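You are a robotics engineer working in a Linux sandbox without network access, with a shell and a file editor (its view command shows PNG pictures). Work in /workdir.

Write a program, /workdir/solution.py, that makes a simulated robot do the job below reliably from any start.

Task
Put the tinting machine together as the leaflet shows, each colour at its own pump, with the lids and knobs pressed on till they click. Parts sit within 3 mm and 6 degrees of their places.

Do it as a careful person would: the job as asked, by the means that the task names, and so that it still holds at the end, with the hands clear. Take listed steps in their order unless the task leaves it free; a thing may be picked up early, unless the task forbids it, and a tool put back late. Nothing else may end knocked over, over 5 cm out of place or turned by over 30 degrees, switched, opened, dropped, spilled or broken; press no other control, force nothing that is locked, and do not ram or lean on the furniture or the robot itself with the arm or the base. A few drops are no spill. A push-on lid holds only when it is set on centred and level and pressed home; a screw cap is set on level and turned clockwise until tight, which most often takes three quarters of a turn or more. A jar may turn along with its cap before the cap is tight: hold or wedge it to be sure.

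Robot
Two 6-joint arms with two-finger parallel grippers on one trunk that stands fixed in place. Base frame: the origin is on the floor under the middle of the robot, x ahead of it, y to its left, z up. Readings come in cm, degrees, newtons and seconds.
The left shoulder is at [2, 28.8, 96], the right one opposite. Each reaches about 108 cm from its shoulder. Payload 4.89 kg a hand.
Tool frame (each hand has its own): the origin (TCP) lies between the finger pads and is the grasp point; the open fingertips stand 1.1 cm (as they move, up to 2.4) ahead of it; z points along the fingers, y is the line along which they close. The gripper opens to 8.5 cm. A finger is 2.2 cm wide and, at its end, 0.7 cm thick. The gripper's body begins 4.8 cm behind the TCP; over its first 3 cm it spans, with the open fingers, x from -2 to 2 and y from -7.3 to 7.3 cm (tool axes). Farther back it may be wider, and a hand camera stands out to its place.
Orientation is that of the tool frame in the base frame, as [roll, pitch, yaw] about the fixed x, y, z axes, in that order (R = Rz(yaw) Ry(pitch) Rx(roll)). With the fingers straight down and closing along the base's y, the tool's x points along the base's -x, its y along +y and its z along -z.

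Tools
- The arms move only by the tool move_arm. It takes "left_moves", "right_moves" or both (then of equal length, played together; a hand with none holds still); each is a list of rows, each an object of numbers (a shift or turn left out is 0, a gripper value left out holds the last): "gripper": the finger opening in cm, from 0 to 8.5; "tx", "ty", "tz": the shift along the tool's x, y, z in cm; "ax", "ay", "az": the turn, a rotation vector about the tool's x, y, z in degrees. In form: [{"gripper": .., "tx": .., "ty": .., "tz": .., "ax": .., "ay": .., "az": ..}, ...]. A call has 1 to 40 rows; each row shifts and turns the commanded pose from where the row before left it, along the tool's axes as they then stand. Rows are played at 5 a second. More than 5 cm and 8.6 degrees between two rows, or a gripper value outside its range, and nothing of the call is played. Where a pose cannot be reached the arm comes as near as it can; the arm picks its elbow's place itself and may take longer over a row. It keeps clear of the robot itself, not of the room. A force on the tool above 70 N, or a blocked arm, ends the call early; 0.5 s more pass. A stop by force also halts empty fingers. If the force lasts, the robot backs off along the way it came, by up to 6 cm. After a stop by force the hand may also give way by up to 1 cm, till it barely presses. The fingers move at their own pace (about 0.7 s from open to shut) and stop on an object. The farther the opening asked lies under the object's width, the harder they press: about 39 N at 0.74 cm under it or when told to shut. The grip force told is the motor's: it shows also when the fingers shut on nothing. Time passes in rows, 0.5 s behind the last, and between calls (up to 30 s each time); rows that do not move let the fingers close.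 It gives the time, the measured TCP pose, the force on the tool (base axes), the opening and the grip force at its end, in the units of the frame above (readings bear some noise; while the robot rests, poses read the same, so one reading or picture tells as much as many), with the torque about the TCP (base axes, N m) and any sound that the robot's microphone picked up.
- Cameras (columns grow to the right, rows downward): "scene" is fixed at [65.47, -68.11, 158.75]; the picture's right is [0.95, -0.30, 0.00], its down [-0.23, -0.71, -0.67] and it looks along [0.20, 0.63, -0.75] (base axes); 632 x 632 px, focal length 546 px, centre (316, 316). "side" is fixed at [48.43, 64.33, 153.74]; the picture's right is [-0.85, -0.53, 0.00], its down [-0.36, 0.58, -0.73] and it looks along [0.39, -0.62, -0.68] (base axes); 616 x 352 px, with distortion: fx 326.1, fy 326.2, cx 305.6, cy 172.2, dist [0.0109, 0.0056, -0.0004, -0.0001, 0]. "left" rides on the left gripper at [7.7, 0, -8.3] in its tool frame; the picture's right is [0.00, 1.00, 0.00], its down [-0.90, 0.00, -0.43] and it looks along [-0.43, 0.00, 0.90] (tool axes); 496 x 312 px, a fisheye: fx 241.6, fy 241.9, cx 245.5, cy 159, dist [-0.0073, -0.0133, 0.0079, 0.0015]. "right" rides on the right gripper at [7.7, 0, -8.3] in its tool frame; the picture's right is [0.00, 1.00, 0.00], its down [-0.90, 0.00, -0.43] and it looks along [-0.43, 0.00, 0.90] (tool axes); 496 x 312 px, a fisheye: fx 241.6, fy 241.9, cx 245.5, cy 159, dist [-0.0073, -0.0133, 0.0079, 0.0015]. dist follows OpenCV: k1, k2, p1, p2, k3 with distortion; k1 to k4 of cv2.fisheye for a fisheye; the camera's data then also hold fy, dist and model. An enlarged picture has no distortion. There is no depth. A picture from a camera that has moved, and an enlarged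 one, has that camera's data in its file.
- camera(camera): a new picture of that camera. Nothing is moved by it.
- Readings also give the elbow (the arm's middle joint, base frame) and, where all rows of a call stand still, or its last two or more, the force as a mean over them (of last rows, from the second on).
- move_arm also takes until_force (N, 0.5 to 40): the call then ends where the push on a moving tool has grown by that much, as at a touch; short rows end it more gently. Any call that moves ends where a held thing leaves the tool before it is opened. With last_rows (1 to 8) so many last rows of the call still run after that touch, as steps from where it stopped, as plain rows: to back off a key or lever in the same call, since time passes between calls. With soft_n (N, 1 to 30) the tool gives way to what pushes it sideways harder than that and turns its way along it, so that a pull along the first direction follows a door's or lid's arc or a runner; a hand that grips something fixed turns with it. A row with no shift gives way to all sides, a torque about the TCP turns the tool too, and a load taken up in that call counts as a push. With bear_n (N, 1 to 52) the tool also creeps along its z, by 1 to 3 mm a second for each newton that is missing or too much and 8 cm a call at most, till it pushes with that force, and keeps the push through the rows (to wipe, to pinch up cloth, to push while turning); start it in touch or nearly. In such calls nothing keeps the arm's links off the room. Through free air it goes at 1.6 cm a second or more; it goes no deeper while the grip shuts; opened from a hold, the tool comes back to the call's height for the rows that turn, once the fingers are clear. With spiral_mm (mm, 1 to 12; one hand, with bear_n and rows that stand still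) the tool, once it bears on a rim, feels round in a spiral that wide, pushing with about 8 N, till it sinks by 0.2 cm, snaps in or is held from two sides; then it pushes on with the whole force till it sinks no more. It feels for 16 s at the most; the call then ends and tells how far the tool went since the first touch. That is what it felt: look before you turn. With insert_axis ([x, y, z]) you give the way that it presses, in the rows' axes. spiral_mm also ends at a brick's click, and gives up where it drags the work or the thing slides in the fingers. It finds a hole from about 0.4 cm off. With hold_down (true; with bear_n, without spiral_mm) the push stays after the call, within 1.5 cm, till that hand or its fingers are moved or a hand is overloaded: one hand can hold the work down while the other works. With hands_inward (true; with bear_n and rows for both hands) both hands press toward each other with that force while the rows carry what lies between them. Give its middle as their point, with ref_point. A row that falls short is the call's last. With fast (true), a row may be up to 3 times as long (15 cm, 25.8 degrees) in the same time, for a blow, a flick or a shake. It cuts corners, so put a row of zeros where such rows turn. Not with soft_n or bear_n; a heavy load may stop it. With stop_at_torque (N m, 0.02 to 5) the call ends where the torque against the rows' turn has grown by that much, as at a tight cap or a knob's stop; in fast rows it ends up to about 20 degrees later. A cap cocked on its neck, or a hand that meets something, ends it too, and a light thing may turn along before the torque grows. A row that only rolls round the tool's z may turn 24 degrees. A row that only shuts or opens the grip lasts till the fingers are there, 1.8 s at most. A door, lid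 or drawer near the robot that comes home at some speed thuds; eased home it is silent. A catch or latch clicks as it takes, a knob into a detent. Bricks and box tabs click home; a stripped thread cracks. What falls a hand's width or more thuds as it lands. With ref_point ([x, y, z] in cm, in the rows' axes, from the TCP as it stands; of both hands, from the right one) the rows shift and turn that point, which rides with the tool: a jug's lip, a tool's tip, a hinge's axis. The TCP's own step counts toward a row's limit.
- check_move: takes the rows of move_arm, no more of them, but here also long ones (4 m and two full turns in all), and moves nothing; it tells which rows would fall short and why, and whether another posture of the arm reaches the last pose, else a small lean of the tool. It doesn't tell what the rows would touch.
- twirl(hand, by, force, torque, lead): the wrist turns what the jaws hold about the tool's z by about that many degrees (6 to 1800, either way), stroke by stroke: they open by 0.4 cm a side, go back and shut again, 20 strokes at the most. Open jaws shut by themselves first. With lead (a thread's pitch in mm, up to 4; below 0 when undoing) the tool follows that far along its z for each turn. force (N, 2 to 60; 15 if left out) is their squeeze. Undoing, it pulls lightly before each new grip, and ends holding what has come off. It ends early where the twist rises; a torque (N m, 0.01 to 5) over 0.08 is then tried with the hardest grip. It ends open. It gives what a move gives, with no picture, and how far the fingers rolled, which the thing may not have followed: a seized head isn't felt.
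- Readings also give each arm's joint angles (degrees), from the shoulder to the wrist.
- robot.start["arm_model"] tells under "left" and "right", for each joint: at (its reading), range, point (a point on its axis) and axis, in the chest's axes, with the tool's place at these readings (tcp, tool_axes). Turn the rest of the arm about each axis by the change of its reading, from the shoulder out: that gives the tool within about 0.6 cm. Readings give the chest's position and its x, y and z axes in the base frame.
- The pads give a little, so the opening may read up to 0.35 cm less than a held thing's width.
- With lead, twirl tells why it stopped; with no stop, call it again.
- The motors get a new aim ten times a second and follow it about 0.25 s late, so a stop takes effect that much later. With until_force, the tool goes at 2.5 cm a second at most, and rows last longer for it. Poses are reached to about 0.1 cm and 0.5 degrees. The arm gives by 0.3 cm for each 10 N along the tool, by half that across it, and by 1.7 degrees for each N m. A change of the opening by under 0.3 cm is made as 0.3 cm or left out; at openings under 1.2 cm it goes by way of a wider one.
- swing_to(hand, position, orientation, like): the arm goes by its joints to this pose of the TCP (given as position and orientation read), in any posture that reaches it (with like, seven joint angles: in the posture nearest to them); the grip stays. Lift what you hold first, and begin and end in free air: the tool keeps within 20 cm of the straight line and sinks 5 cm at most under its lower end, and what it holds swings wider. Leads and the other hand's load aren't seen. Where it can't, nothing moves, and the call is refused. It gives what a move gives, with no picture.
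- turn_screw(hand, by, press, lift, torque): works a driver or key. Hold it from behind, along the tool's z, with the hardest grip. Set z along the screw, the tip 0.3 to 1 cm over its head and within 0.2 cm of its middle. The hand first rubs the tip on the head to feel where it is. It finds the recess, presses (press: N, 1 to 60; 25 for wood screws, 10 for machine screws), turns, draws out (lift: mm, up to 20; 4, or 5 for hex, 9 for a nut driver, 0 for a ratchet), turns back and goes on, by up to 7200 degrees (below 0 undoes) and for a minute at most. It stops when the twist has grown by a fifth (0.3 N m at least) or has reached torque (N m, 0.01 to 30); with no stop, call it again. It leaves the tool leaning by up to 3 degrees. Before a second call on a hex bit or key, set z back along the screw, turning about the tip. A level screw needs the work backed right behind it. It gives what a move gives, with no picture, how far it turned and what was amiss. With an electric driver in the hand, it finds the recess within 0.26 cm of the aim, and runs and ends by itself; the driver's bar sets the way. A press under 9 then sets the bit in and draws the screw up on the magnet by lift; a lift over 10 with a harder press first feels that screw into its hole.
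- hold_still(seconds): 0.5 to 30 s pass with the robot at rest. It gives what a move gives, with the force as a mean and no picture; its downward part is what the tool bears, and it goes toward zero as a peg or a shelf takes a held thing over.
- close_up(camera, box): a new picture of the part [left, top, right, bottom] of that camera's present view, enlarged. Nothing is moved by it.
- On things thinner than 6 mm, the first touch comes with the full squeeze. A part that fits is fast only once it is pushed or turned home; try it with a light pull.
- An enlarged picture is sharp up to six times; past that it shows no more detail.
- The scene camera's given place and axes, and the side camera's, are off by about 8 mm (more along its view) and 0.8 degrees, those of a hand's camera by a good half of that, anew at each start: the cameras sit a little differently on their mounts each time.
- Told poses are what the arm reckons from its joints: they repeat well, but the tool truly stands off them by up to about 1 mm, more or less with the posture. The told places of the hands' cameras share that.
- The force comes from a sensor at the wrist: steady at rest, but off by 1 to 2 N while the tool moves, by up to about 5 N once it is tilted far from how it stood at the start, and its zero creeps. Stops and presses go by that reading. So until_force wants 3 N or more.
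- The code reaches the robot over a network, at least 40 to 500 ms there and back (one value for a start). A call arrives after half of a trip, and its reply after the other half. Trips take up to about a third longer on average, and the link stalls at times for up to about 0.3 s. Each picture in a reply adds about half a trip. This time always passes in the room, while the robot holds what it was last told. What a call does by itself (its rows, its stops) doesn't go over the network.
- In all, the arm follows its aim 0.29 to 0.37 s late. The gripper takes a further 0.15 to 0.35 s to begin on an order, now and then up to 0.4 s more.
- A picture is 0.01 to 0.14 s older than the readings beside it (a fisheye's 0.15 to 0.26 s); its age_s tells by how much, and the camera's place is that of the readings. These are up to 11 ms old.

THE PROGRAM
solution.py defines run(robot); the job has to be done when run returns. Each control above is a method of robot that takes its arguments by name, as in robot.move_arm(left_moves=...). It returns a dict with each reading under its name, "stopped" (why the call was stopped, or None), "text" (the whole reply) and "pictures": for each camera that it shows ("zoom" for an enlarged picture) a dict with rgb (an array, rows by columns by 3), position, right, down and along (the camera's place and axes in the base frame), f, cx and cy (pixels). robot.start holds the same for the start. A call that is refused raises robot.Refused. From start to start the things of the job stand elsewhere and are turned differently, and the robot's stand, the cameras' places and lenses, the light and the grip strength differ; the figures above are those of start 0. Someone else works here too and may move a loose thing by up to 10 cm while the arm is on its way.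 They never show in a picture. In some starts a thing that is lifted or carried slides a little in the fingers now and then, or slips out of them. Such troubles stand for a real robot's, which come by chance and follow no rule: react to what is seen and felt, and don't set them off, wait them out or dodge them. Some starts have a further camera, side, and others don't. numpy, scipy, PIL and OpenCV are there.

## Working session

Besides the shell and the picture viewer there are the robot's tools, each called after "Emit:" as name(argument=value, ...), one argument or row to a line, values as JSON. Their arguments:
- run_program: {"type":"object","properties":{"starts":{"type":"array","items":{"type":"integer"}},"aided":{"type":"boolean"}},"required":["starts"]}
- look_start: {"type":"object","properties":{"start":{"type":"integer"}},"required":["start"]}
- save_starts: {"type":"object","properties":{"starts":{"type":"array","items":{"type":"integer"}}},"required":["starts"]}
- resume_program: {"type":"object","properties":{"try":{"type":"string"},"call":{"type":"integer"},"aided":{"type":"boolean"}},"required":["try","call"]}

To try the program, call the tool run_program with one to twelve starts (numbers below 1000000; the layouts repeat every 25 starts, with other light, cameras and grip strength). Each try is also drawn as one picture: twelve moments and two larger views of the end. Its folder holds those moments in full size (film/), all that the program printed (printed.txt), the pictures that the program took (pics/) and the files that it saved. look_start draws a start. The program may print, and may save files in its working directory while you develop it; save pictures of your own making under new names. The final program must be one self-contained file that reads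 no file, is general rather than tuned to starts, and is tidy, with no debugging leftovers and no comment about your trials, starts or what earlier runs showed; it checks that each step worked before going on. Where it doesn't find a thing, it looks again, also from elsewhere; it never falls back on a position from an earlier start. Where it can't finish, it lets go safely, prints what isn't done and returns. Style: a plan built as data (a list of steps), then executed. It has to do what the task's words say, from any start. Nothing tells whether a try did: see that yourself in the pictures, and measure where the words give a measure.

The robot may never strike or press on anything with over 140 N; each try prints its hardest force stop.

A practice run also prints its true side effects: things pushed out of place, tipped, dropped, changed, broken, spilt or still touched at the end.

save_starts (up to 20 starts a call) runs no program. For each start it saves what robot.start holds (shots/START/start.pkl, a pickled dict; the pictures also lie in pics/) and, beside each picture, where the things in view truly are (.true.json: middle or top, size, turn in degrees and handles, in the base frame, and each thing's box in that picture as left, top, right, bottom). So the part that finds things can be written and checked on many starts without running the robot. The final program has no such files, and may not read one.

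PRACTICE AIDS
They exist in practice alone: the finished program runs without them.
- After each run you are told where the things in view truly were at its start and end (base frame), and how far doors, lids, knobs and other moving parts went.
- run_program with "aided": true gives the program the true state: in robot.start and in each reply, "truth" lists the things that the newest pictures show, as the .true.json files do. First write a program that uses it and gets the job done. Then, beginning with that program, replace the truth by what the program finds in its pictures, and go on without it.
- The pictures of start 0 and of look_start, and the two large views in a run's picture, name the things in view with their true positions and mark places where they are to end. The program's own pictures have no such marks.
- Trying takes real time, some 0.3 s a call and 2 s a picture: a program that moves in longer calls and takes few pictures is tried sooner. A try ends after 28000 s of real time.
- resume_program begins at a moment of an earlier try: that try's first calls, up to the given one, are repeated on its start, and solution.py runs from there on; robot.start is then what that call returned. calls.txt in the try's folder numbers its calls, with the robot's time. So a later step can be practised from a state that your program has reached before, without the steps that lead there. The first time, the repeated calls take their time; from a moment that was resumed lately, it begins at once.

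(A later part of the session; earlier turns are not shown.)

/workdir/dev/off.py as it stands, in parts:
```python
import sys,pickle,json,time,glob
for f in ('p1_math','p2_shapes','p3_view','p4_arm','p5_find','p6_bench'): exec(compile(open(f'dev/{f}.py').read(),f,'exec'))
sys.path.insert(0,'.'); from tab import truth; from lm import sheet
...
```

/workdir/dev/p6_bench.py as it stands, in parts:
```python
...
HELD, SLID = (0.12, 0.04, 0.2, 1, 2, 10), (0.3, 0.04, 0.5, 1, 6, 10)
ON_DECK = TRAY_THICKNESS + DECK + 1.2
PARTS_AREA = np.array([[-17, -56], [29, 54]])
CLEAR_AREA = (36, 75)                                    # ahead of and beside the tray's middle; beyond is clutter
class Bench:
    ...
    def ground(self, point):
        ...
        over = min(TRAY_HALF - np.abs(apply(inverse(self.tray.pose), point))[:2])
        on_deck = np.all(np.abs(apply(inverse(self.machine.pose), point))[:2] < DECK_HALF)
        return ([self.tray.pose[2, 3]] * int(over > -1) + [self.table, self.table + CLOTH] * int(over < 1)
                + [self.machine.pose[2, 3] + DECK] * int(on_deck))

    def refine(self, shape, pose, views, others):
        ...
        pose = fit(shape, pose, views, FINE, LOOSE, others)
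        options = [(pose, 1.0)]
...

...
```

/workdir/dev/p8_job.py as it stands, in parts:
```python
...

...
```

```bash
cd /workdir; cat dev/sub.py; python - <<'E'
exec(open('dev/sub.py').read())
sub('p8_job','''        bench.forget_absent(views)
        bench.find_parts(views, point[:2] - radius - 5, point[:2] + radius + 5, rise=ON_DECK)

    def locate(self, part):
        """Looks for a part around the place where it was last, in ever wider circles."""
        part.forget()
        for radius in (3, 13) if part.last is not None else ():
            self.search_near(apply(part.last, part.shape.middle), radius)
            if part.pose is not None:
                break
''','''        bench.forget_absent(views)
        rise = ON_LIDS if bench.machine.distance(target[None])[0] < radius - 3 else ON_DECK
        bench.find_parts(views, point[:2] - radius - 5, point[:2] + radius + 5, rise)

    def search_seats(self, part):
        """Looks whether a part has dropped into a free seat near the place where it was last."""
        for station in self.bench.free_stations(part):
            seat = part.kind.seat_pose(self.bench.machine.pose, station)
            middle = apply(seat, part.shape.middle)
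            if np.linalg.norm((middle - apply(part.last, part.shape.middle))[:2]) < 4.5:
                views = [self.look(self.nearest_hand(middle), middle + offset, middle, 20) for offset in AROUND]
                for spin in SPINS[:9:3]:
                    part.pose = frame(seat[:3, 3], axes_from(seat[:3, 2], part.last[:3, 0] + [1e-3, 0, 0])) @ spin
                    if self.seated(part, views):
                        part.station = station
                        return True
                part.pose = None
        return False

    def locate(self, part):
        """Looks for a part around the place where it was last, in ever wider circles, and for any other
        that is then missed."""
        wanted = [other for other in self.bench.parts if other is part or other.pose is not None]
        part.forget()
        if part.last is not None and self.search_seats(part):
            return
        for radius in (3, 13) if part.last is not None else ():
            self.search_near(apply(part.last, part.shape.middle), radius)
            if all(other.pose is not None for other in wanted):
                break
''')
sub('p8_job','''        return (likeness(part.shape, pose, views, others).edges > TRACED
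                and gap(pose, part.pose)[0] < 0.5 and angle_between(pose[:3, 2], UP) < 5)
''','''        like = likeness(part.shape, pose, views, others)
        return (like.edges > TRACED and like.paint > 0.15
                and gap(pose, part.pose)[0] < 0.5 and angle_between(pose[:3, 2], UP) < 5)
''')
sub('p8_job','''    def choose(self, kind):
        """The next move toward mounting a part of this kind, for a part whose pose is sure."""
        bench = self.bench
        for _ in range(8):
            loose = [part for part in bench.parts if part.kind is kind and part.station is None]
            wanted = [(part, station) for part in loose for station, colour in zip(STATIONS, bench.colours)
                      if part.pose is not None and part.colour in ("", colour) and not bench.mounted(kind.name, station)]
            unsure = next((part for part in loose if part.pose is None or part.doubt), None)
            if unsure is None:
                return self.planner.next_move(wanted)
            self.locate(unsure)
        raise Trouble(f"no clear sight of a {kind.name}")

    def pick(self, move):
        hand, part = move.hand, move.part
        grasp = inverse(part.pose) @ move.pick
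''','''    def pick(self, move):
        hand, part = move.hand, move.part
        grasp = inverse(part.pose) @ move.pick
        self.sounds.clear()
''')
sub('p8_job','''        hand, part, tool = move.hand, move.part, move.drop
        self.sounds.clear()
''','''        hand, part, tool = move.hand, move.part, move.drop
''')
sub('p8_job','''        if not self.clicked():
            part.unmount()
            raise Trouble("it does not click")
''','''        if not self.clicked():
            part.station, part.doubt = None, False
            raise Trouble("it does not click")
''')
old=open('dev/p8_job.py').read(); a=old.index('    def mount(self, kind, count):'); b=old.index('    def inspect(self):')
sub('p8_job',old[a:b],'''    def secure(self, hand, part):
        """Checks a part that has been put in its seat, and presses it home if it is one that clicks."""
        self.check(hand, part)
        if part.kind.press and not self.clicked():
            self.press(hand, part)
            self.check(hand, part)
        part.done = True

    def advance(self, loose):
        """Mounts one of these parts, or sets it down for a better grip. What lies on the machine goes first."""
        loose = [part for part in loose if self.bench.over_deck(part.middle)] or loose
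        move = self.planner.next_move([(part, station) for part in loose for station in self.bench.free_stations(part)])
        self.pick(move)
        if move.station is None:
            self.set_down(move.hand, move.goal, move.drop)
        else:
            self.insert(move)
            self.secure(move.hand, move.part)

    def mount(self, kind, count):
        """Goes on until so many parts of a kind are mounted."""
        parts = [part for part in self.bench.parts if part.kind is kind]
        for _ in range(16):
            if self.bench.machine.doubt:
                self.locate_machine()
            if sum(part.done for part in parts) >= count:
                return
            placed = [part for part in parts if part.station is not None and not part.done]
            loose = [part for part in parts if part.station is None]
            unsure = [part for part in loose if part.pose is None or part.doubt]
            if placed:
                self.secure(self.nearest_hand(placed[0].middle), placed[0])
            elif unsure:
                self.locate(unsure[0])
            else:
                self.advance(loose)
        raise Trouble("no grip was found that mounts it")

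''')
sub('p8_job','''        self.sounds = []    # what was heard since the last part was taken to its seat
''','''        self.sounds = []    # what was heard since the hand set out for the last part
''')
sub('p6_bench','''ON_DECK = TRAY_THICKNESS + DECK + 1.2
''','''ON_DECK, ON_LIDS = TRAY_THICKNESS + DECK + np.array([1.2, 8.6])
''')
sub('p6_bench','''        on_deck = np.all(np.abs(apply(inverse(self.machine.pose), point))[:2] < DECK_HALF)
        return ([self.tray.pose[2, 3]] * int(over > -1) + [self.table, self.table + CLOTH] * int(over < 1)
                + [self.machine.pose[2, 3] + DECK] * int(on_deck))
''','''        return ([self.tray.pose[2, 3]] * int(over > -1) + [self.table, self.table + CLOTH] * int(over < 1)
                + [self.machine.pose[2, 3] + DECK] * int(self.over_deck(point)))

    def over_deck(self, point):
        return np.all(np.abs(apply(inverse(self.machine.pose), point))[:2] < DECK_HALF)
''')
sub('p6_bench','''    def move_machine(self, pose):''','''    def free_stations(self, part):
        return [station for station, colour in zip(STATIONS, self.colours)
                if part.colour in ("", colour) and not self.mounted(part.kind.name, station)]

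    def move_machine(self, pose):''')
sub('trace',"wrap(Job,'search_everywhere'","wrap(Job,'search_seats',after=lambda s,r,m,p:r and say('   FOUND IN SEAT',nm(p)))\nwrap(Job,'search_everywhere'")
E
grep -n "def axes_from" -A8 dev/p1_math.py; grep -h " mounted " runs/01[4-9]*/trace.txt | grep True | sed -E 's/.*mounted (.*) True e([0-9.]+) p([0-9.]+).*/\3 \2 \1/' | sort -n | head -8;  grep -h " mounted " runs/01[4-9]*/trace.txt | grep -v True | cut -c1-150
```

```text
def sub(f,a,b,n=1):
    f='/workdir/dev/'+f+'.py'; s=open(f).read(); assert s.count(a)>=1,(f,a); open(f,'w').write(s.replace(a,b) if n==0 else s.replace(a,b,n))
56:def axes_from(z, x):
57-    """Right-handed axes with the given z, and x as near to the given one as can be."""
58-    z, x = np.broadcast_arrays(unit(z), x)
59-    y = unit(np.cross(z, x))
60-    return np.stack([np.cross(y, z), y, z], -1)
61-
62-
63-def inverse(pose):
64-    return np.linalg.inv(pose)
0.30 0.36 paddle
0.32 0.41 paddle
0.33 0.49 paddle
0.37 0.34 paddle
0.38 0.33 paddle
0.38 0.39 paddle
0.40 0.52 paddle
0.41 0.39 paddle
 137.2    mounted e0.39 p0.94 ev42 off [ 0.01 -0.07 -0.1 ] tilt 0.3 err [0.05 0.14 0.03] tilt 0.0/0 pic 26
 172.6    mounted e0.48 p0.97 ev52 off [ 0.03 -0.03 -0.15] tilt 0.1 err [0.03 0.05 0.03] tilt 0.0/0 pic 29
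 205.3    mounted e0.59 p0.98 ev61 off [-0.06  0.03  0.03] tilt 0.7 err [0.06 0.05 0.03] tilt 0.0/0 pic 32
 283.3    mounted e0.41 p0.10 ev19 off [0.04 0.   0.43] tilt 1.5 err [ 0.07 -0.11  0.05] tilt 0.0/0 pic 44
 286.2    mounted e0.48 p0.68 ev15 off [-0.24  0.31 -0.05] tilt 2.8 err [ 0.07 -0.11  0.05] tilt 0.0/0 pic 45
 289.2    mounted e0.55 p0.38 ev19 off [-0.05 -0.04  0.2 ] tilt 0.8 err [ 0.07 -0.11  0.05] tilt 0.0/0 pic 46
 323.5    mounted e0.42 p0.24 ev20 off [0.01 0.04 0.58] tilt 1.1 err [-0.15 -0.06  0.05] tilt 0.0/0 pic 49
 326.5    mounted e0.52 p0.47 ev18 off [-0.21  0.28  0.03] tilt 2.8 err [-0.15 -0.06  0.05] tilt 0.0/0 pic 50
 329.5    mounted e0.47 p0.29 ev18 off [ 0.06 -0.11  0.23] tilt 0.7 err [-0.15 -0.06  0.05] tilt 0.0/0 pic 51
 366.0    mounted e0.46 p0.21 ev19 off [-0.05 -0.09  0.62] tilt 1.0 err [-0.12  0.13  0.05] tilt 0.0/0 pic 54
 368.8    mounted e0.51 p0.47 ev18 off [-0.12  0.09  0.13] tilt 0.8 err [-0.12  0.13  0.05] tilt 0.0/0 pic 55
 442.5    mounted e0.64 p0.81 ev55 off [0.05 0.02 0.03] tilt 1.1 err [-0.01  0.01  0.03] tilt 0.0/0 pic 64
 495.1    mounted e0.62 p0.88 ev50 off [0.12 0.03 0.01] tilt 0.9 err [0.01 0.03 0.03] tilt 0.0/0 pic 67
 543.5    mounted e0.63 p0.86 ev52 off [ 0.1  -0.03  0.  ] tilt 0.7 err [-0.03  0.04  0.03] tilt 0.0/0 pic 70
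 597.0    mounted e0.57 p0.98 ev23 off [0.04 0.07 0.14] tilt 1.6 err [-0.06  0.01  0.01] tilt 0.0/0 pic 73
 648.1    mounted e0.55 p0.99 ev22 off [0.08 0.05 0.21] tilt 1.3 err [-0.06 -0.08  0.01] tilt 0.0/0 pic 76
 698.6    mounted e0.54 p0.99 ev21 off [ 0.06 -0.01  0.25] tilt 1.0 err [-0.15  0.04  0.01] tilt 0.0/0 pic 79
 145.4    mounted e0.50 p0.83 ev53 off [ 0.04 -0.01 -0.07] tilt 0.2 err [-0.11  0.05  0.02] tilt 0.0/0 pic 29
 178.7    mounted e0.76 p0.98 ev84 off [-0.03  0.    0.13] tilt 0.7 err [-0.05  0.08 -0.08] tilt 0.0/0 pic 32
 212.5    mounted e0.66 p0.97 ev74 off [-0.01 -0.   -0.02] tilt 0.3 err [-0.04  0.12  0.12] tilt 0.0/0 pic 35
 267.2    mounted e0.41 p0.28 ev13 off [ 0.04 -0.08  0.12] tilt 0.8 err [-0.04  0.09  0.04] tilt 0.0/0 pic 41
 300.8    mounted e0.49 p0.13 ev21 off [ 0.01 -0.02  0.38] tilt 0.9 err [-0.12 -0.04 -0.06] tilt 0.0/0 pic 44
 303.6    mounted e0.54 p0.53 ev19 off [-0.09  0.15  0.11] tilt 0.8 err [-0.12 -0.04 -0.06] tilt 0.0/0 pic 45
 337.6    mounted e0.44 p0.21 ev19 off [-0.02  0.15  0.44] tilt 1.4 err [-0.01 -0.03 -0.06] tilt 0.0/0 pic 48
 340.6    mounted e0.48 p0.50 ev16 off [-0.18  0.18  0.06] tilt 1.8 err [-0.01 -0.03 -0.06] tilt 0.0/0 pic 49
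 174.7    mounted e0.62 p0.99 ev64 off [-0.07  0.01 -0.  ] tilt 0.5 err [-0.01  0.11  0.07] tilt 0.0/0 pic 32
 208.3    mounted e0.59 p0.98 ev68 off [ 0.05  0.01 -0.04] tilt 0.1 err [-0.03  0.08  0.07] tilt 0.0/0 pic 35
 244.3    mounted e0.64 p0.98 ev65 off [-0.09  0.04  0.09] tilt 0.7 err [-0.01  0.15  0.07] tilt 0.0/0 pic 38
 298.0    mounted e0.55 p0.41 ev22 off [-0.03 -0.02  0.2 ] tilt 0.6 err [-0.11 -0.03  0.09] tilt 0.0/0 pic 44
 342.0    mounted e0.41 p0.21 ev19 off [0.03 0.01 0.35] tilt 0.7 err [-0.15  0.02  0.09] tilt 0.0/0 pic 47
 345.1    mounted e0.60 p0.61 ev20 off [0.04 0.12 0.17] tilt 0.5 err [-0.15  0.02  0.09] tilt 0.0/0 pic 48
 385.7    mounted e0.41 p0.24 ev21 off [-0.08  0.03  0.33] tilt 0.3 err [ 0.06 -0.07  0.09] tilt 0.0/0 pic 51
 457.7    mounted e0.63 p0.77 ev51 off [ 0.08 -0.02  0.01] tilt 0.5 err [-0.1   0.11  0.07] tilt 0.0/0 pic 57
 512.0    mounted e0.60 p0.85 ev48 off [ 0.05 -0.01  0.07] tilt 0.1 err [-0.07  0.01  0.07] tilt 0.0/0 pic 60
 564.0    mounted e0.67 p0.91 ev53 off [0.06 0.01 0.03] tilt 0.5 err [-0.07  0.02  0.07] tilt 0.0/0 pic 63
 642.3    mounted e0.54 p0.98 ev24 off [ 0.04 -0.03  0.16] tilt 0.9 err [-0.05  0.02  0.05] tilt 0.0/0 pic 70
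 700.2    mounted e0.52 p0.98 ev22 off [0.03 0.04 0.23] tilt 1.0 err [-0.08 -0.08  0.05] tilt 0.0/0 pic 73
 752.0    mounted e0.50 p0.98 ev20 off [-0.03  0.02  0.19] tilt 0.5 err [-0.05 -0.07  0.05] tilt 0.0/0 pic 76
 825.4    mounted e0.77 p0.70 ev28 off [-0.01 -0.02  0.01] tilt 0.4 err [0.04 0.09 0.07] tilt 0.0/0 pic 85
 866.0    mounted e0.73 p0.70 ev27 off [-0.03 -0.02  0.13] tilt 0.6 err [ 0.07 -0.    0.07] tilt 0.0/0 pic 88
 914.0    mounted e0.75 p0.70 ev28 off [-0.03  0.04 -0.  ] tilt 0.5 err [0.06 0.06 0.07] tilt 0.0/0 pic 91
 149.7    mounted e0.55 p0.98 ev65 off [ 0.08  0.05 -0.08] tilt 0.3 err [-0.01 -0.02  0.06] tilt 0.0/0 pic 29
 185.9    mounted e0.55 p0.98 ev62 off [ 0.06  0.   -0.12] tilt 0.3 err [0.01 0.01 0.06] tilt 0.0/0 pic 32
 223.6    mounted e0.60 p0.98 ev63 off [-0.16  0.09 -0.04] tilt 1.1 err [0.11 0.   0.06] tilt 0.0/0 pic 35
 290.6    mounted e0.42 p0.33 ev17 off [-0.02 -0.02  0.12] tilt 0.3 err [-0.01  0.02  0.08] tilt 0.0/0 pic 44
 325.6    mounted e0.42 p0.18 ev19 off [-0.01  0.01  0.31] tilt 0.7 err [-0.09 -0.08  0.08] tilt 0.0/0 pic 47
 367.4    mounted e0.47 p0.38 ev22 off [-0.12 -0.03  0.28] tilt 0.3 err [ 0.01 -0.05  0.08] tilt 0.0/0 pic 50
 430.7    mounted e0.61 p0.77 ev54 off [ 0.07 -0.01  0.04] tilt 0.7 err [-0.07 -0.    0.06] tilt 0.0/0 pic 56
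 483.5    mounted e0.67 p0.92 ev58 off [0.05 0.02 0.  ] tilt 0.3 err [-0.05 -0.01  0.06] tilt 0.0/0 pic 59
 537.3    mounted e0.62 p0.88 ev54 off [ 0.01  0.04 -0.02] tilt 0.3 err [ 0.06 -0.02  0.06] tilt 0.0/0 pic 62
 594.2    mounted e0.56 p0.99 ev25 off [ 0.06 -0.01  0.14] tilt 0.9 err [-0.07  0.02  0.04] tilt 0.0/0 pic 65
 641.9    mounted e0.51 p0.99 ev21 off [-0.02  0.04  0.21] tilt 1.0 err [-0.07 -0.09  0.04] tilt 0.0/0 pic 68
 692.9    mounted e0.55 p0.99 ev23 off [0.07 0.04 0.13] tilt 0.3 err [-0.09 -0.06  0.04] tilt 0.0/0 pic 71
 730.7    mounted e0.76 p0.69 ev29 off [ 0.   -0.02  0.04] tilt 0.6 err [0.04 0.04 0.06] tilt 0.0/0 pic 74
 777.7    mounted e0.78 p0.70 ev29 off [-0.01  0.04  0.08] tilt 0.7 err [ 0.07 -0.01  0.06] tilt 0.0/0 pic 77
 822.9    mounted e0.67 p0.70 ev25 off [ 0.02 -0.06  0.14] tilt 0.8 err [-0.04  0.04  0.06] tilt 0.0/0 pic 80
 177.2    mounted e0.52 p1.00 ev53 off [-0.08  0.06  0.01] tilt 0.9 err [ 0.06 -0.07  0.12] tilt 0.2/0 pic 26
 225.3    mounted e0.56 p1.00 ev57 off [-0.08  0.09  0.03] tilt 0.8 err [ 0.02 -0.1   0.12] tilt 0.2/0 pic 29
 269.6    mounted e0.64 p1.00 ev65 off [-0.01  0.06 -0.06] tilt 0.7 err [ 0.07 -0.09  0.12] tilt 0.2/0 pic 32
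 142.5    mounted e0.47 p1.00 ev43 off [-0.12  0.04 -0.07] tilt 1.5 err [ 0.06 -0.05  0.05] tilt 0.3/0 pic 29
 175.6    mounted e0.50 p1.00 ev49 off [ 0.01 -0.02 -0.21] tilt 0.6 err [ 0.07 -0.03  0.04] tilt 0.3/0 pic 32
 207.6    mounted e0.66 p1.00 ev69 off [-0.05  0.02  0.12] tilt 0.2 err [ 0.09 -0.03  0.06] tilt 0.3/0 pic 35
 263.5    mounted e0.51 p0.50 ev22 off [-0.01 -0.02  0.36] tilt 0.7 err [ 0.   -0.13  0.06] tilt 0.3/0 pic 41
 266.7    mounted e0.56 p1.00 ev20 off [-0.19  0.23  0.02] tilt 2.0 err [ 0.   -0.13  0.06] tilt 0.3/0 pic 42
 308.2    mounted e0.50 p0.71 ev24 off [-0.1  -0.05  0.4 ] tilt 0.6 err [-0.06 -0.02  0.07] tilt 0.3/0 pic 45
 311.6    mounted e0.54 p0.98 ev18 off [-0.02  0.04  0.11] tilt 0.2 err [-0.06 -0.02  0.07] tilt 0.3/0 pic 46
 361.2    mounted e0.40 p0.71 ev18 off [0.05 0.01 0.35] tilt 1.1 err [ 0.03 -0.07  0.08] tilt 0.3/0 pic 49
 364.4    mounted e0.53 p1.00 ev17 off [-0.01  0.09  0.05] tilt 0.3 err [ 0.03 -0.07  0.08] tilt 0.3/0 pic 50
 435.2    mounted e0.65 p1.00 ev52 off [0.06 0.04 0.07] tilt 0.9 err [-0.06 -0.07  0.04] tilt 0.3/0 pic 56
 497.3    mounted e0.61 p1.00 ev47 off [ 0.09 -0.02  0.03] tilt 0.2 err [ 0.   -0.06  0.05] tilt 0.3/0 pic 59
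 551.2    mounted e0.62 p1.00 ev49 off [ 0.04 -0.01  0.1 ] tilt 0.6 err [-0.08 -0.01  0.06] tilt 0.3/0 pic 62
 613.0    mounted e0.47 p1.00 ev19 off [0.   0.06 0.16] tilt 0.5 err [-0.03 -0.11  0.02] tilt 0.3/0 pic 65
 672.7    mounted e0.50 p1.00 ev20 off [0.01 0.01 0.22] tilt 0.8 err [-0.05 -0.11  0.03] tilt 0.3/0 pic 68
 731.8    mounted e0.55 p1.00 ev22 off [0.01 0.02 0.08] tilt 0.1 err [-0.04 -0.07  0.04] tilt 0.3/0 pic 71
 814.7    mounted e0.73 p1.00 ev28 off [0.05 0.02 0.03] tilt 0.6 err [ 0.04 -0.04  0.09] tilt 0.3/0 pic 80
 855.8    mounted e0.76 p1.00 ev28 off [-0.   -0.04 -0.01] tilt 0.4 err [0.08 0.   0.07] tilt 0.3/0 pic 83
 143.0    mounted e0.65 p1.00 ev72 off [ 0.01 -0.   -0.13] tilt 0.6 err [-0.03  0.09  0.  ] tilt 0.1/0 pic 29
 178.4    mounted e0.59 p1.00 ev61 off [-0.15  0.11 -0.03] tilt 1.2 err [-0.03  0.03 -0.01] tilt 0.1/0 pic 32
 211.7    mounted e0.58 p1.00 ev60 off [-0.12  0.08 -0.06] tilt 1.5 err [ 0.03  0.05 -0.02] tilt 0.1/0 pic 35
 260.7    mounted e0.57 p0.56 ev28 off [0.04 0.17 0.39] tilt 1.5 err [ 0.02 -0.04 -0.  ] tilt 0.1/0 pic 41
 263.3    mounted e0.59 p1.00 ev20 off [0.01 0.1  0.06] tilt 0.3 err [ 0.02 -0.04 -0.  ] tilt 0.1/0 pic 42
 309.6    mounted e0.43 p0.38 ev22 off [-0.06 -0.01  0.26] tilt 0.5 err [-0.05  0.03  0.01] tilt 0.1/0 pic 45
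 417.8    mounted e0.54 p1.00 ev15 off [ 0.03 -0.04  0.07] tilt 1.1 err [-0.11  0.11  0.02] tilt 0.1/0 pic 52
 486.9    mounted e0.66 p1.00 ev50 off [-0.01 -0.03 -0.01] tilt 1.0 err [ 0.05 -0.01 -0.01] tilt 0.1/0 pic 58
 543.9    mounted e0.65 p1.00 ev51 off [ 0.03 -0.01 -0.  ] tilt 0.6 err [-0.04 -0.03  0.  ] tilt 0.1/0 pic 61
 615.0    mounted e0.69 p1.00 ev56 off [ 0.04 -0.01  0.02] tilt 0.0 err [ 0.01  0.06 -0.02] tilt 0.1/0 pic 64
 679.0    mounted e0.52 p1.00 ev21 off [-0.02  0.04  0.17] tilt 0.8 err [-0.06 -0.05 -0.04] tilt 0.1/0 pic 70
 158.9    mounted e0.67 p1.00 ev72 off [-0.03 -0.03  0.06] tilt 0.7 err [0.03 0.04 0.01] tilt 0.5/0 pic 29
 196.6    mounted e0.79 p1.00 ev84 off [-0.06  0.04  0.01] tilt 1.1 err [ 0.06 -0.01 -0.01] tilt 0.5/0 pic 32
 231.5    mounted e0.65 p1.00 ev68 off [-0.08  0.08  0.06] tilt 1.0 err [-0.03 -0.08  0.04] tilt 0.5/0 pic 35
 295.0    mounted e0.44 p0.54 ev16 off [ 0.06 -0.06  0.26] tilt 0.4 err [-0.16 -0.13 -0.04] tilt 0.5/0 pic 41
 337.3    mounted e0.44 p0.21 ev17 off [-0.01  0.02  0.34] tilt 0.8 err [-0.09 -0.04 -0.07] tilt 0.5/0 pic 44
 392.2    mounted e0.36 p0.43 ev16 off [-0.02 -0.01  0.3 ] tilt 0.2 err [-0.03 -0.1   0.01] tilt 0.5/0 pic 47
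 461.0    mounted e0.56 p1.00 ev46 off [ 0.03 -0.06  0.03] tilt 0.2 err [-0.02  0.04 -0.06] tilt 0.5/0 pic 50
 529.4    mounted e0.65 p1.00 ev53 off [ 0.02 -0.04 -0.04] tilt 0.4 err [-0.   -0.03 -0.09] tilt 0.5/0 pic 53
 595.3    mounted e0.68 p1.00 ev56 off [ 0.04 -0.06  0.05] tilt 0.4 err [-0.04 -0.02 -0.01] tilt 0.5/0 pic 56
 705.9    mounted e0.53 p1.00 ev21 off [0.05 0.03 0.18] tilt 0.3 err [-0.11 -0.12 -0.08] tilt 0.5/0 pic 68
 791.0    mounted e0.54 p1.00 ev21 off [0.02 0.01 0.23] tilt 0.9 err [ 0.04 -0.05 -0.01] tilt 0.5/0 pic 71
 845.5    mounted e0.53 p1.00 ev22 off [-0.   -0.    0.18] tilt 0.8 err [ 0.03 -0.1  -0.03] tilt 0.5/0 pic 74
 906.3    mounted e0.70 p1.00 ev27 off [ 0.1  -0.02  0.02] tilt 0.5 err [ 0.07 -0.02  0.01] tilt 0.5/0 pic 80
 959.0    mounted e0.75 p1.00 ev29 off [ 0.02  0.05 -0.07] tilt 0.4 err [ 0.06 -0.   -0.01] tilt 0.5/0 pic 83
1019.4    mounted e0.79 p1.00 ev29 off [0.02 0.02 0.08] tilt 0.5 err [-0.06 -0.    0.04] tilt 0.5/0 pic 86
 164.1    mounted e0.67 p1.00 ev65 off [-0.01 -0.05 -0.01] tilt 0.8 err [ 0.01 -0.05  0.03] tilt 0.5/0 pic 33
 202.0    mounted e0.78 p1.00 ev80 off [-0.07  0.08  0.06] tilt 1.1 err [0.   0.02 0.01] tilt 0.5/0 pic 36
 231.3    mounted e0.75 p1.00 ev78 off [-0.12  0.05 -0.05] tilt 1.5 err [ 0.08  0.01 -0.02] tilt 0.5/0 pic 39
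 286.4    mounted e0.44 p1.00 ev15 off [-0.23 -0.13  0.  ] tilt 2.4 err [-0.05  0.   -0.05] tilt 0.5/0 pic 45
 328.6    mounted e0.44 p0.71 ev16 off [ 0.03 -0.06  0.25] tilt 0.6 err [-0.17  0.04 -0.07] tilt 0.5/0 pic 48
 366.4    mounted e0.48 p0.50 ev19 off [-0.06 -0.07  0.21] tilt 0.4 err [-0.02  0.03  0.  ] tilt 0.5/0 pic 51
 438.7    mounted e0.55 p1.00 ev44 off [ 0.04 -0.04 -0.01] tilt 0.3 err [-0.05 -0.01 -0.02] tilt 0.5/0 pic 57
 501.8    mounted e0.51 p0.76 ev39 off [ 0.1  -0.   -0.01] tilt 0.4 err [-0.04 -0.09 -0.09] tilt 0.5/0 pic 60
 575.4    mounted e0.45 p0.71 ev33 off [ 0.04  0.05 -0.02] tilt 0.2 err [ 0.06 -0.09 -0.07] tilt 0.5/0 pic 63
 647.3    mounted e0.65 p1.00 ev28 off [0.02 0.01 0.12] tilt 0.8 err [-0.01 -0.08 -0.09] tilt 0.5/0 pic 69
 699.1    mounted e0.50 p1.00 ev19 off [ 0.06 -0.05  0.19] tilt 0.4 err [-0.13 -0.06 -0.01] tilt 0.5/0 pic 72
 775.0    mounted e0.53 p1.00 ev21 off [ 0.   -0.06  0.17] tilt 0.4 err [-0.04 -0.04 -0.04] tilt 0.5/0 pic 75
 823.9    mounted e0.79 p1.00 ev31 off [ 0.04 -0.01 -0.04] tilt 0.4 err [ 0.07 -0.01 -0.03] tilt 0.5/0 pic 81
 872.1    mounted e0.67 p1.00 ev22 off [ 0.06 -0.02  0.  ] tilt 0.3 err [ 0.04 -0.03 -0.  ] tilt 0.5/0 pic 84
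 928.7    mounted e0.74 p1.00 ev27 off [0.02 0.05 0.04] tilt 0.2 err [0.04 0.   0.03] tilt 0.5/0 pic 87
 148.7    mounted e0.58 p1.00 ev65 off [-0.04 -0.   -0.06] tilt 0.4 err [ 0.05 -0.01  0.15] tilt 0.2/0 pic 26
 180.9    mounted e0.65 p1.00 ev70 off [-0.07  0.05 -0.05] tilt 0.6 err [0.07 0.05 0.16] tilt 0.2/0 pic 29
 219.7    mounted e0.64 p1.00 ev70 off [-0.09  0.06  0.02] tilt 0.7 err [ 0.05 -0.01  0.16] tilt 0.2/0 pic 32
 284.2    mounted e0.47 p0.65 ev18 off [0.01 0.02 0.41] tilt 1.0 err [-0.18 -0.03  0.17] tilt 0.2/0 pic 38
 287.5    mounted e0.60 p1.00 ev22 off [0.01 0.18 0.1 ] tilt 0.2 err [-0.18 -0.03  0.17] tilt 0.2/0 pic 39
 332.6    mounted e0.40 p0.42 ev18 off [ 0.03 -0.12  0.38] tilt 0.3 err [-0.15  0.13  0.18] tilt 0.2/0 pic 42
 336.4    mounted e0.48 p1.00 ev15 off [0.01 0.06 0.16] tilt 0.3 err [-0.15  0.13  0.18] tilt 0.2/0 pic 43
 458.6    mounted e0.44 p1.00 ev11 off [ 0.05 -0.07  0.24] tilt 0.8 err [-0.28  0.04  0.18] tilt 0.2/0 pic 50
 537.7    mounted e0.69 p1.00 ev56 off [0.09 0.05 0.02] tilt 0.7 err [-0.04  0.01  0.15] tilt 0.2/0 pic 56
 613.9    mounted e0.65 p1.00 ev51 off [0.08 0.01 0.03] tilt 0.3 err [-0.02  0.04  0.16] tilt 0.2/0 pic 59
 681.9    mounted e0.63 p1.00 ev45 off [ 0.09 -0.06 -0.05] tilt 0.3 err [-0.02  0.02  0.16] tilt 0.2/0 pic 62
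 786.9    mounted e0.48 p1.00 ev20 off [0.01 0.06 0.31] tilt 0.9 err [-0.16 -0.07  0.13] tilt 0.2/0 pic 71
 843.6    mounted e0.52 p1.00 ev20 off [ 0.   -0.05  0.23] tilt 1.5 err [-0.08  0.14  0.14] tilt 0.2/0 pic 74
 970.5    mounted e0.47 p1.00 ev18 off [-0.   -0.04  0.34] tilt 0.4 err [-0.11  0.11  0.14] tilt 0.2/0 pic 82
1045.5    mounted e0.71 p1.00 ev27 off [ 0.05 -0.    0.08] tilt 1.1 err [0.07 0.09 0.19] tilt 0.2/0 pic 89
1090.2    mounted e0.77 p1.00 ev30 off [ 0.03 -0.06  0.05] tilt 0.5 err [-0.06  0.03  0.18] tilt 0.2/0 pic 92
< truncated lines 153-192 >
...off [-0.05  0.    0.35] tilt 0.4 err [-0.16 -0.05  0.06] tilt 0.2/0 pic 53
 328.8    mounted e0.49 p1.00 ev15 off [0.08 0.16 0.03] tilt 0.3 err [-0.16 -0.05  0.06] tilt 0.2/0 pic 54
 367.6    mounted e0.35 p0.29 ev13 off [-0.01  0.02  0.37] tilt 0.7 err [-0.14  0.06  0.05] tilt 0.2/0 pic 57
 370.5    mounted e0.49 p1.00 ev17 off [-0.07  0.18  0.04] tilt 1.2 err [-0.14  0.06  0.05] tilt 0.2/0 pic 58
 465.6    mounted e0.44 p1.00 ev7 off [0.   0.02 0.01] tilt 0.6 err [-0.01  0.29  0.04] tilt 0.2/0 pic 65
 529.9    mounted e0.64 p1.00 ev56 off [0.03 0.09 0.  ] tilt 0.8 err [ 0.02 -0.09  0.04] tilt 0.2/0 pic 71
 584.4    mounted e0.69 p1.00 ev56 off [0.1  0.03 0.02] tilt 0.6 err [-0.08  0.01  0.03] tilt 0.2/0 pic 74
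 635.2    mounted e0.68 p1.00 ev57 off [0.08 0.02 0.01] tilt 0.3 err [-0.08  0.02  0.02] tilt 0.2/0 pic 77
 696.9    mounted e0.53 p1.00 ev21 off [0.03 0.09 0.21] tilt 1.1 err [-0.12 -0.05  0.02] tilt 0.2/0 pic 80
 744.8    mounted e0.54 p1.00 ev22 off [0.03 0.06 0.3 ] tilt 1.2 err [-0.1   0.05  0.01] tilt 0.2/0 pic 83
 800.6    mounted e0.55 p1.00 ev21 off [0.01 0.05 0.09] tilt 0.4 err [ 0.01 -0.02  0.  ] tilt 0.2/0 pic 86
 847.2    mounted e0.71 p1.00 ev26 off [-0.02 -0.06  0.13] tilt 0.6 err [0.03 0.03 0.05] tilt 0.2/0 pic 92
 893.0    mounted e0.77 p1.00 ev29 off [-0.01  0.06  0.06] tilt 0.6 err [0.03 0.01 0.04] tilt 0.2/0 pic 95
 937.7    mounted e0.49 p1.00 ev12 off [-0.29 -0.18 -0.2 ] tilt 6.1 err [-0.04  0.14  0.06] tilt 0.2/0 pic 98
 941.6    mounted e0.72 p1.00 ev26 off [-0.05 -0.01 -0.03] tilt 1.1 err [-0.04  0.14  0.06] tilt 0.2/0 pic 99
 163.5    mounted e0.53 p1.00 ev58 off [ 0.05 -0.01 -0.09] tilt 0.1 err [ 0.01 -0.03  0.01] tilt 0.3/0 pic 29
 203.4    mounted e0.53 p1.00 ev51 off [-0.23  0.12 -0.01] tilt 2.1 err [ 0.08 -0.    0.01] tilt 0.3/0 pic 32
 238.7    mounted e0.63 p1.00 ev63 off [-0.13  0.08  0.03] tilt 1.7 err [0.03 0.   0.01] tilt 0.3/0 pic 35
 299.7    mounted e0.48 p1.00 ev16 off [ 0.06 -0.11  0.1 ] tilt 0.4 err [-0.21  0.03  0.03] tilt 0.3/0 pic 41
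 338.3    mounted e0.42 p0.44 ev16 off [-0.03 -0.06  0.12] tilt 0.2 err [-0.06  0.02  0.03] tilt 0.3/0 pic 44
 455.0    mounted e0.36 p1.00 ev7 off [ 0.03 -0.03  0.02] tilt 0.3 err [0.01 0.15 0.03] tilt 0.3/0 pic 51
 513.8    mounted e0.62 p1.00 ev50 off [ 0.07 -0.04  0.02] tilt 0.5 err [-0.06 -0.    0.01] tilt 0.3/0 pic 54
 563.2    mounted e0.72 p1.00 ev58 off [ 0.03 -0.02 -0.04] tilt 0.3 err [-0.01 -0.    0.01] tilt 0.3/0 pic 57
 615.6    mounted e0.67 p1.00 ev48 off [ 0.04 -0.13 -0.  ] tilt 0.6 err [-0.03  0.02  0.01] tilt 0.3/0 pic 60
 680.7    mounted e0.64 p1.00 ev28 off [ 0.05 -0.03  0.16] tilt 0.9 err [-0.2   0.05 -0.01] tilt 0.3/0 pic 63
 733.7    mounted e0.56 p1.00 ev24 off [ 0.04 -0.04  0.18] tilt 0.9 err [-0.1   0.03 -0.01] tilt 0.3/0 pic 66
 789.2    mounted e0.59 p1.00 ev24 off [-0.05 -0.1   0.11] tilt 0.7 err [-0.04  0.16 -0.01] tilt 0.3/0 pic 69
 840.6    mounted e0.73 p1.00 ev28 off [0.03 0.   0.08] tilt 0.4 err [-0.02  0.07  0.04] tilt 0.3/0 pic 75
 878.8    mounted e0.73 p1.00 ev27 off [ 0.   -0.08  0.04] tilt 0.1 err [0.02 0.07 0.04] tilt 0.3/0 pic 78
 921.5    mounted e0.79 p1.00 ev30 off [ 0.02  0.04 -0.04] tilt 0.6 err [-0.04  0.11  0.04] tilt 0.3/0 pic 81
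 147.5    mounted e0.52 p1.00 ev50 off [-0.14  0.03 -0.16] tilt 1.7 err [-0.    0.13  0.06] tilt 0.1/0 pic 29
 184.4    mounted e0.63 p1.00 ev62 off [-0.04  0.13  0.03] tilt 0.5 err [0.03 0.06 0.06] tilt 0.1/0 pic 32
 217.4    mounted e0.64 p1.00 ev59 off [ 0.04  0.03 -0.02] tilt 0.7 err [0.1  0.08 0.05] tilt 0.1/0 pic 35
 284.8    mounted e0.44 p0.43 ev19 off [-0.05 -0.03  0.09] tilt 0.2 err [-0.03  0.    0.08] tilt 0.1/0 pic 44
 327.2    mounted e0.40 p1.00 ev7 off [ 0.02 -0.05  0.07] tilt 0.4 err [-0.1   0.07  0.08] tilt 0.1/0 pic 47
 370.1    mounted e0.39 p1.00 ev6 off [-0.02  0.01  0.04] tilt 1.0 err [0.12 0.16 0.07] tilt 0.1/0 pic 50
 441.3    mounted e0.49 p0.71 ev38 off [0.06 0.04 0.13] tilt 0.9 err [ 0.05  0.03 -0.14] tilt 0.1/0 pic 59
 497.7    mounted e0.65 p1.00 ev58 off [ 0.03 -0.06  0.15] tilt 0.6 err [ 0.    0.11 -0.15] tilt 0.1/0 pic 62
 536.5    mounted e0.66 p1.00 ev55 off [-0.04 -0.02  0.14] tilt 0.5 err [ 0.09 -0.   -0.14] tilt 0.1/0 pic 65
 596.4    mounted e0.68 p1.00 ev29 off [-0.01  0.01  0.22] tilt 0.8 err [-0.12 -0.02  0.04] tilt 0.1/0 pic 71
 645.5    mounted e0.52 p1.00 ev22 off [-0.02  0.03  0.02] tilt 0.8 err [-0.01  0.03  0.04] tilt 0.1/0 pic 74
 696.0    mounted e0.61 p1.00 ev25 off [-0.03 -0.05  0.21] tilt 1.1 err [0.01 0.12 0.03] tilt 0.1/0 pic 77
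 761.3    mounted e0.71 p1.00 ev27 off [ 0.02 -0.01  0.07] tilt 0.4 err [-0.06  0.01  0.07] tilt 0.1/0 pic 87
 810.2    mounted e0.76 p1.00 ev29 off [ 0.01 -0.05  0.04] tilt 0.8 err [0.03 0.05 0.07] tilt 0.1/0 pic 91
 856.9    mounted e0.64 p1.00 ev21 off [ 0.05 -0.06 -0.07] tilt 0.4 err [-0.03  0.01  0.07] tilt 0.1/0 pic 94
 159.2    mounted e0.74 p1.00 ev75 off [-0.    0.05  0.01] tilt 1.8 err [-0.09  0.03 -0.  ] tilt 1.3/1 pic 29
 192.6    mounted e0.67 p1.00 ev72 off [-0.06  0.1  -0.14] tilt 1.6 err [ 0.04 -0.07  0.12] tilt 1.3/1 pic 32
 233.3    mounted e0.72 p1.00 ev78 off [-0.11  0.08 -0.01] tilt 1.4 err [ 0.05 -0.05  0.06] tilt 1.3/0 pic 35
 303.3    mounted e0.43 p0.49 ev19 off [-0.06  0.18  0.32] tilt 1.9 err [-0.06 -0.    0.14] tilt 1.3/0 pic 44
 306.8    mounted e0.58 p1.00 ev19 off [ 0.02  0.05 -0.05] tilt 0.4 err [-0.06 -0.    0.14] tilt 1.3/0 pic 45
 343.9    mounted e0.40 p0.48 ev16 off [-0.01 -0.09  0.2 ] tilt 0.5 err [-0.08 -0.02 -0.02] tilt 1.3/0 pic 48
 150.4    mounted e0.54 p1.00 ev55 off [-0.14  0.05 -0.01] tilt 1.1 err [0.01 0.1  0.04] tilt 0.1/0 pic 26
 182.3    mounted e0.63 p1.00 ev67 off [-0.01  0.03  0.01] tilt 0.5 err [0.   0.07 0.05] tilt 0.1/0 pic 29
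 218.2    mounted e0.68 p1.00 ev71 off [-0.02  0.03 -0.02] tilt 0.7 err [0.02 0.1  0.03] tilt 0.1/0 pic 32
 353.5    mounted e0.48 p1.00 ev11 off [-0.05 -0.11 -0.05] tilt 1.0 err [-0.24 -0.02  0.07] tilt 0.1/0 pic 48
 449.7    mounted e0.42 p1.00 ev8 off [ 0.02 -0.03  0.08] tilt 0.3 err [-0.04  0.11  0.06] tilt 0.1/0 pic 55
 499.4    mounted e0.41 p0.97 ev8 off [-0.09  0.06  0.13] tilt 1.4 err [-0.1   0.13  0.05] tilt 0.1/0 pic 58
 571.0    mounted e0.65 p1.00 ev54 off [0.04 0.03 0.01] tilt 0.6 err [-0.05  0.06  0.05] tilt 0.1/0 pic 67
 629.0    mounted e0.62 p1.00 ev48 off [ 0.06 -0.02  0.03] tilt 0.4 err [-0.05  0.1   0.04] tilt 0.1/0 pic 70
 693.5    mounted e0.62 p1.00 ev52 off [ 0.07 -0.01  0.02] tilt 0.8 err [-0.02  0.03  0.03] tilt 0.1/0 pic 73
 754.7    mounted e0.67 p1.00 ev27 off [0.04 0.03 0.18] tilt 0.9 err [-0.15 -0.05  0.03] tilt 0.1/0 pic 79
 805.0    mounted e0.64 p1.00 ev25 off [0.03 0.04 0.12] tilt 1.0 err [-0.11  0.05  0.02] tilt 0.1/0 pic 82
 857.8    mounted e0.60 p1.00 ev24 off [0.03 0.03 0.22] tilt 1.0 err [-0.09  0.01  0.01] tilt 0.1/0 pic 85
 908.0    mounted e0.70 p1.00 ev27 off [ 0.05 -0.02  0.12] tilt 0.6 err [-0.1   0.01  0.04] tilt 0.1/0 pic 89
 944.5    mounted e0.74 p1.00 ev28 off [-0.02  0.01  0.19] tilt 0.6 err [-0.06  0.03  0.05] tilt 0.1/0 pic 92
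 983.0    mounted e0.75 p1.00 ev29 off [ 0.02 -0.06  0.02] tilt 0.2 err [-0.11  0.03  0.06] tilt 0.1/0 pic 95
 218.4    mounted e0.53 p1.00 ev53 off [-0.11  0.04 -0.08] tilt 0.9 err [ 0.08 -0.03  0.05] tilt 0.1/0 pic 41
 256.4    mounted e0.53 p1.00 ev58 off [ 0.02 -0.05 -0.18] tilt 0.2 err [ 0.09 -0.03  0.04] tilt 0.1/0 pic 44
 290.2    mounted e0.68 p1.00 ev75 off [-0.01 -0.01  0.06] tilt 0.3 err [-0.01  0.06  0.05] tilt 0.1/0 pic 47
 349.1    mounted e0.55 p0.33 ev24 off [ 0.02 -0.11  0.27] tilt 0.6 err [-0.02 -0.13  0.06] tilt 0.1/0 pic 53
 391.8    mounted e0.44 p0.20 ev21 off [-0.02 -0.04  0.27] tilt 0.2 err [-0.   -0.05  0.07] tilt 0.1/0 pic 56
 427.3    mounted e0.33 p0.62 ev14 off [ 0.05 -0.07  0.3 ] tilt 1.0 err [-0.    0.07  0.07] tilt 0.1/0 pic 59
 496.6    mounted e0.63 p1.00 ev55 off [0.06 0.01 0.03] tilt 0.8 err [ 0.03 -0.04  0.04] tilt 0.1/0 pic 65
 554.0    mounted e0.61 p1.00 ev51 off [0.04 0.01 0.03] tilt 0.5 err [ 0.02 -0.03  0.05] tilt 0.1/0 pic 68
 609.9    mounted e0.64 p1.00 ev55 off [ 0.03 -0.04  0.02] tilt 0.8 err [0.04 0.07 0.05] tilt 0.1/0 pic 71
 673.1    mounted e0.59 p1.00 ev24 off [0.02 0.05 0.19] tilt 0.6 err [-0.04 -0.17  0.02] tilt 0.1/0 pic 74
 733.9    mounted e0.55 p1.00 ev22 off [0.04 0.03 0.2 ] tilt 1.0 err [-0.08 -0.13  0.03] tilt 0.1/0 pic 77
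 788.3    mounted e0.56 p1.00 ev21 off [ 0.06 -0.05  0.15] tilt 0.5 err [-0.08 -0.01  0.03] tilt 0.1/0 pic 80
 846.4    mounted e0.79 p1.00 ev30 off [-0.    0.01  0.1 ] tilt 0.5 err [ 0.02 -0.02  0.06] tilt 0.1/0 pic 89
 885.1    mounted e0.79 p1.00 ev30 off [-0.02 -0.06  0.04] tilt 0.6 err [ 0.05 -0.04  0.05] tilt 0.1/0 pic 92
 947.8    mounted e0.57 p1.00 ev20 off [ 0.03 -0.03  0.01] tilt 0.9 err [-0.04 -0.04  0.06] tilt 0.1/0 pic 96
 145.0    mounted e0.63 p1.00 ev70 off [ 0.02 -0.05 -0.13] tilt 0.1 err [-0.   -0.04 -0.08] tilt 0.0/0 pic 29
 177.3    mounted e0.60 p1.00 ev62 off [-0.14  0.11 -0.05] tilt 1.1 err [ 0.05 -0.04 -0.07] tilt 0.0/0 pic 32
 217.4    mounted e0.62 p1.00 ev66 off [-0.13  0.1  -0.1 ] tilt 1.1 err [ 0.04 -0.04 -0.07] tilt 0.0/0 pic 35
 270.8    mounted e0.43 p0.56 ev22 off [-0.08  0.06  0.24] tilt 0.3 err [-0.05 -0.1  -0.05] tilt 0.0/0 pic 41
 311.4    mounted e0.42 p0.56 ev22 off [-0.07  0.02  0.32] tilt 0.2 err [-0.03 -0.12 -0.05] tilt 0.0/0 pic 44
 401.1    mounted e0.62 p1.00 ev16 off [-0.05  0.06  0.04] tilt 0.2 err [ 0.07 -0.06 -0.06] tilt 0.0/0 pic 51
 466.1    mounted e0.70 p1.00 ev55 off [ 0.03 -0.02 -0.04] tilt 0.7 err [-0.01 -0.04 -0.07] tilt 0.0/0 pic 57
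 518.3    mounted e0.73 p1.00 ev60 off [ 0.06 -0.02  0.1 ] tilt 0.2 err [-0.03 -0.08 -0.28] tilt 0.0/0 pic 60
 575.4    mounted e0.62 p1.00 ev53 off [-0.    0.02 -0.  ] tilt 0.3 err [-0.02 -0.07 -0.07] tilt 0.0/0 pic 63
 631.7    mounted e0.51 p1.00 ev20 off [-0.03  0.09  0.12] tilt 0.3 err [ 0.01 -0.12 -0.09] tilt 0.0/0 pic 69
 680.5    mounted e0.51 p1.00 ev21 off [-0.01  0.04  0.1 ] tilt 0.4 err [-0.09 -0.04 -0.09] tilt 0.0/0 pic 72
 730.9    mounted e0.53 p1.00 ev22 off [ 0.04 -0.02  0.07] tilt 0.6 err [-0.15 -0.02 -0.1 ] tilt 0.0/0 pic 75
 776.8    mounted e0.78 p1.00 ev30 off [-0.   -0.01  0.08] tilt 0.4 err [-0.05 -0.05 -0.07] tilt 0.0/0 pic 81
 812.3    mounted e0.69 p1.00 ev27 off [ 0.03 -0.03 -0.01] tilt 0.3 err [-0.06  0.   -0.08] tilt 0.0/0 pic 84
 856.1    mounted e0.67 p1.00 ev26 off [-0.01  0.03  0.12] tilt 0.6 err [-0.02 -0.07 -0.08] tilt 0.0/0 pic 88
 864.5    mounted yellow canister False e0.16 p1.00 ev-2 off [ 0.   -0.04  0.  ] tilt 0.9 err [0.1  0.09 0.14] tilt 0.0/0 pic 86
 864.5    mounted yellow canister False e0.17 p1.00 ev-0 off [-0.02 -0.02  0.  ] tilt 0.6 err [0.1  0.09 0.14] tilt 0.0/0 pic 87
 817.4    mounted yellow canister False e0.22 p1.00 ev2 off [0.04 0.01 0.17] tilt 1.0 err [ 0.05 -0.05  0.11] tilt 0.1/0 pic 86
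 817.4    mounted yellow canister False e0.16 p1.00 ev-0 off [-0.03  0.02  0.  ] tilt 0.9 err [ 0.05 -0.05  0.11] tilt 0.1/0 pic 87
 820.2    mounted yellow canister False e0.30 p1.00 ev5 off [0.01 0.02 0.  ] tilt 0.8 err [ 0.05 -0.05  0.11] tilt 0.1/0 pic 88
 305.7    mounted paddle False e0.55 p0.46 ev23 off [-0.07 -0.    0.41] tilt 0.6 err [-0.13 -0.05  0.08] tilt 0.1/0 pic 47
 309.2    mounted paddle False e0.54 p1.00 ev19 off [-0.2   0.34  0.01] tilt 2.1 err [-0.13 -0.05  0.08] tilt 0.1/0 pic 48
1004.5    mounted yellow canister False e0.19 p1.00 ev0 off [-0.06  0.01  0.  ] tilt 1.7 err [0.01 0.04 0.06] tilt 0.1/0 pic 109
1004.5    mounted yellow canister False e0.18 p1.00 ev0 off [-0.06 -0.01  0.  ] tilt 1.1 err [0.01 0.04 0.06] tilt 0.1/0 pic 110
 332.9    mounted paddle False e0.54 p0.44 ev25 off [-0.03 -0.02  0.4 ] tilt 0.6 err [-0.11 -0.04  0.02] tilt 0.2/0 pic 50
 937.4    mounted red canister False e0.29 p1.00 ev10 off [ 0.01 -0.02  0.  ] tilt 0.3 err [-0.02 -0.    0.04] tilt 0.2/0 pic 99
 937.4    mounted red canister False e0.22 p1.00 ev2 off [0.02 0.02 0.  ] tilt 0.5 err [-0.02 -0.    0.04] tilt 0.2/0 pic 100
 939.9    mounted yellow canister False e0.18 p1.00 ev-1 off [0.01 0.02 0.  ] tilt 0.8 err [-0.08 -0.    0.02] tilt 0.2/0 pic 101
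 846.6    mounted yellow canister False e0.24 p1.00 ev4 off [ 0.04 -0.03  0.3 ] tilt 1.0 err [-0.07  0.09 -0.08] tilt 0.4/0 pic 87
 846.6    mounted yellow canister False e0.21 p1.00 ev1 off [-0.05 -0.05  0.  ] tilt 1.1 err [-0.07  0.09 -0.08] tilt 0.4/0 pic 88
 849.4    mounted yellow canister False e0.29 p1.00 ev5 off [ 0.01 -0.02  0.  ] tilt 0.9 err [-0.07  0.09 -0.08] tilt 0.4/0 pic 89
 807.7    mounted yellow canister False e0.22 p1.00 ev3 off [ 0.05 -0.01  0.25] tilt 0.6 err [-0.02  0.08 -0.03] tilt 0.1/0 pic 87
 807.7    mounted yellow canister False e0.17 p1.00 ev-0 off [-0.04 -0.03  0.  ] tilt 0.9 err [-0.02  0.08 -0.03] tilt 0.1/0 pic 88
 810.2    mounted yellow canister False e0.30 p1.00 ev5 off [ 0.01 -0.01  0.  ] tilt 0.9 err [-0.02  0.08 -0.03] tilt 0.1/0 pic 89
 813.1    mounted yellow canister False e0.26 p1.00 ev3 off [ 0.02 -0.04  0.  ] tilt 0.8 err [-0.02  0.08 -0.03] tilt 0.1/0 pic 90
 908.5    mounted yellow canister False e0.21 p1.00 ev2 off [0.   0.01 0.  ] tilt 1.4 err [-0.03 -0.02  0.04] tilt 0.2/0 pic 91
 908.5    mounted yellow canister False e0.20 p1.00 ev1 off [0.01 0.03 0.  ] tilt 1.0 err [-0.03 -0.02  0.04] tilt 0.2/0 pic 92
1020.2    mounted yellow canister False e0.24 p1.00 ev4 off [0.06 0.04 0.07] tilt 0.8 err [-0.07 -0.02  0.  ] tilt 0.1/0 pic 106
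1020.2    mounted yellow canister False e0.19 p1.00 ev0 off [0.04 0.03 0.01] tilt 0.4 err [-0.07 -0.02  0.  ] tilt 0.1/0 pic 107
 955.9    mounted red canister False e0.25 p1.00 ev6 off [ 0.04 -0.02  0.01] tilt 0.5 err [ 0.08 -0.05  0.13] tilt 0.3/0 pic 105
 955.9    mounted red canister False e0.00 p0.71 ev0 off [-0.  0.  0.] tilt 0.3 err [ 0.08 -0.05  0.13] tilt 0.3/0 pic 106
 966.8    mounted yellow canister False e0.10 p1.00 ev-6 off [ 0.03 -0.05 -0.  ] tilt 0.7 err [-0.01  0.05  0.09] tilt 0.3/0 pic 107
 966.8    mounted yellow canister False e0.00 p0.71 ev0 off [ 0. -0.  0.] tilt 0.3 err [-0.01  0.05  0.09] tilt 0.3/0 pic 108
 977.4    mounted yellow canister False e0.28 p1.00 ev4 off [-0.01 -0.04  0.  ] tilt 1.1 err [-0.01  0.05  0.09] tilt 0.3/0 pic 109
 980.3    mounted blue canister False e0.26 p1.00 ev7 off [-0.03  0.11  0.  ] tilt 2.1 err [ 0.1  -0.05  0.06] tilt 0.3/0 pic 110
 980.3    mounted blue canister False e0.16 p1.00 ev-0 off [-0.05 -0.05  0.  ] tilt 0.8 err [ 0.1  -0.05  0.06] tilt 0.3/0 pic 111
 451.1    mounted paddle False e0.44 p1.00 ev9 off [-0.04 -0.07  0.57] tilt 1.4  pic 58
 371.2    mounted paddle False e0.51 p0.62 ev22 off [-0.03 -0.06  0.55] tilt 0.6  pic 47
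 892.7    mounted red plunger False e0.52 p1.00 ev13 off [-0.3  -0.09 -0.18] tilt 5.8  pic 89
1003.2    mounted red plunger False e0.43 p1.00 ev11 off [-0.35 -0.07 -0.19] tilt 6.1  pic 103
 376.2    mounted paddle False e0.44 p0.66 ev20 off [0.01 0.12 0.54] tilt 1.0 err [-0.07 -0.03 -0.01] tilt 0.2/0 pic 48
```

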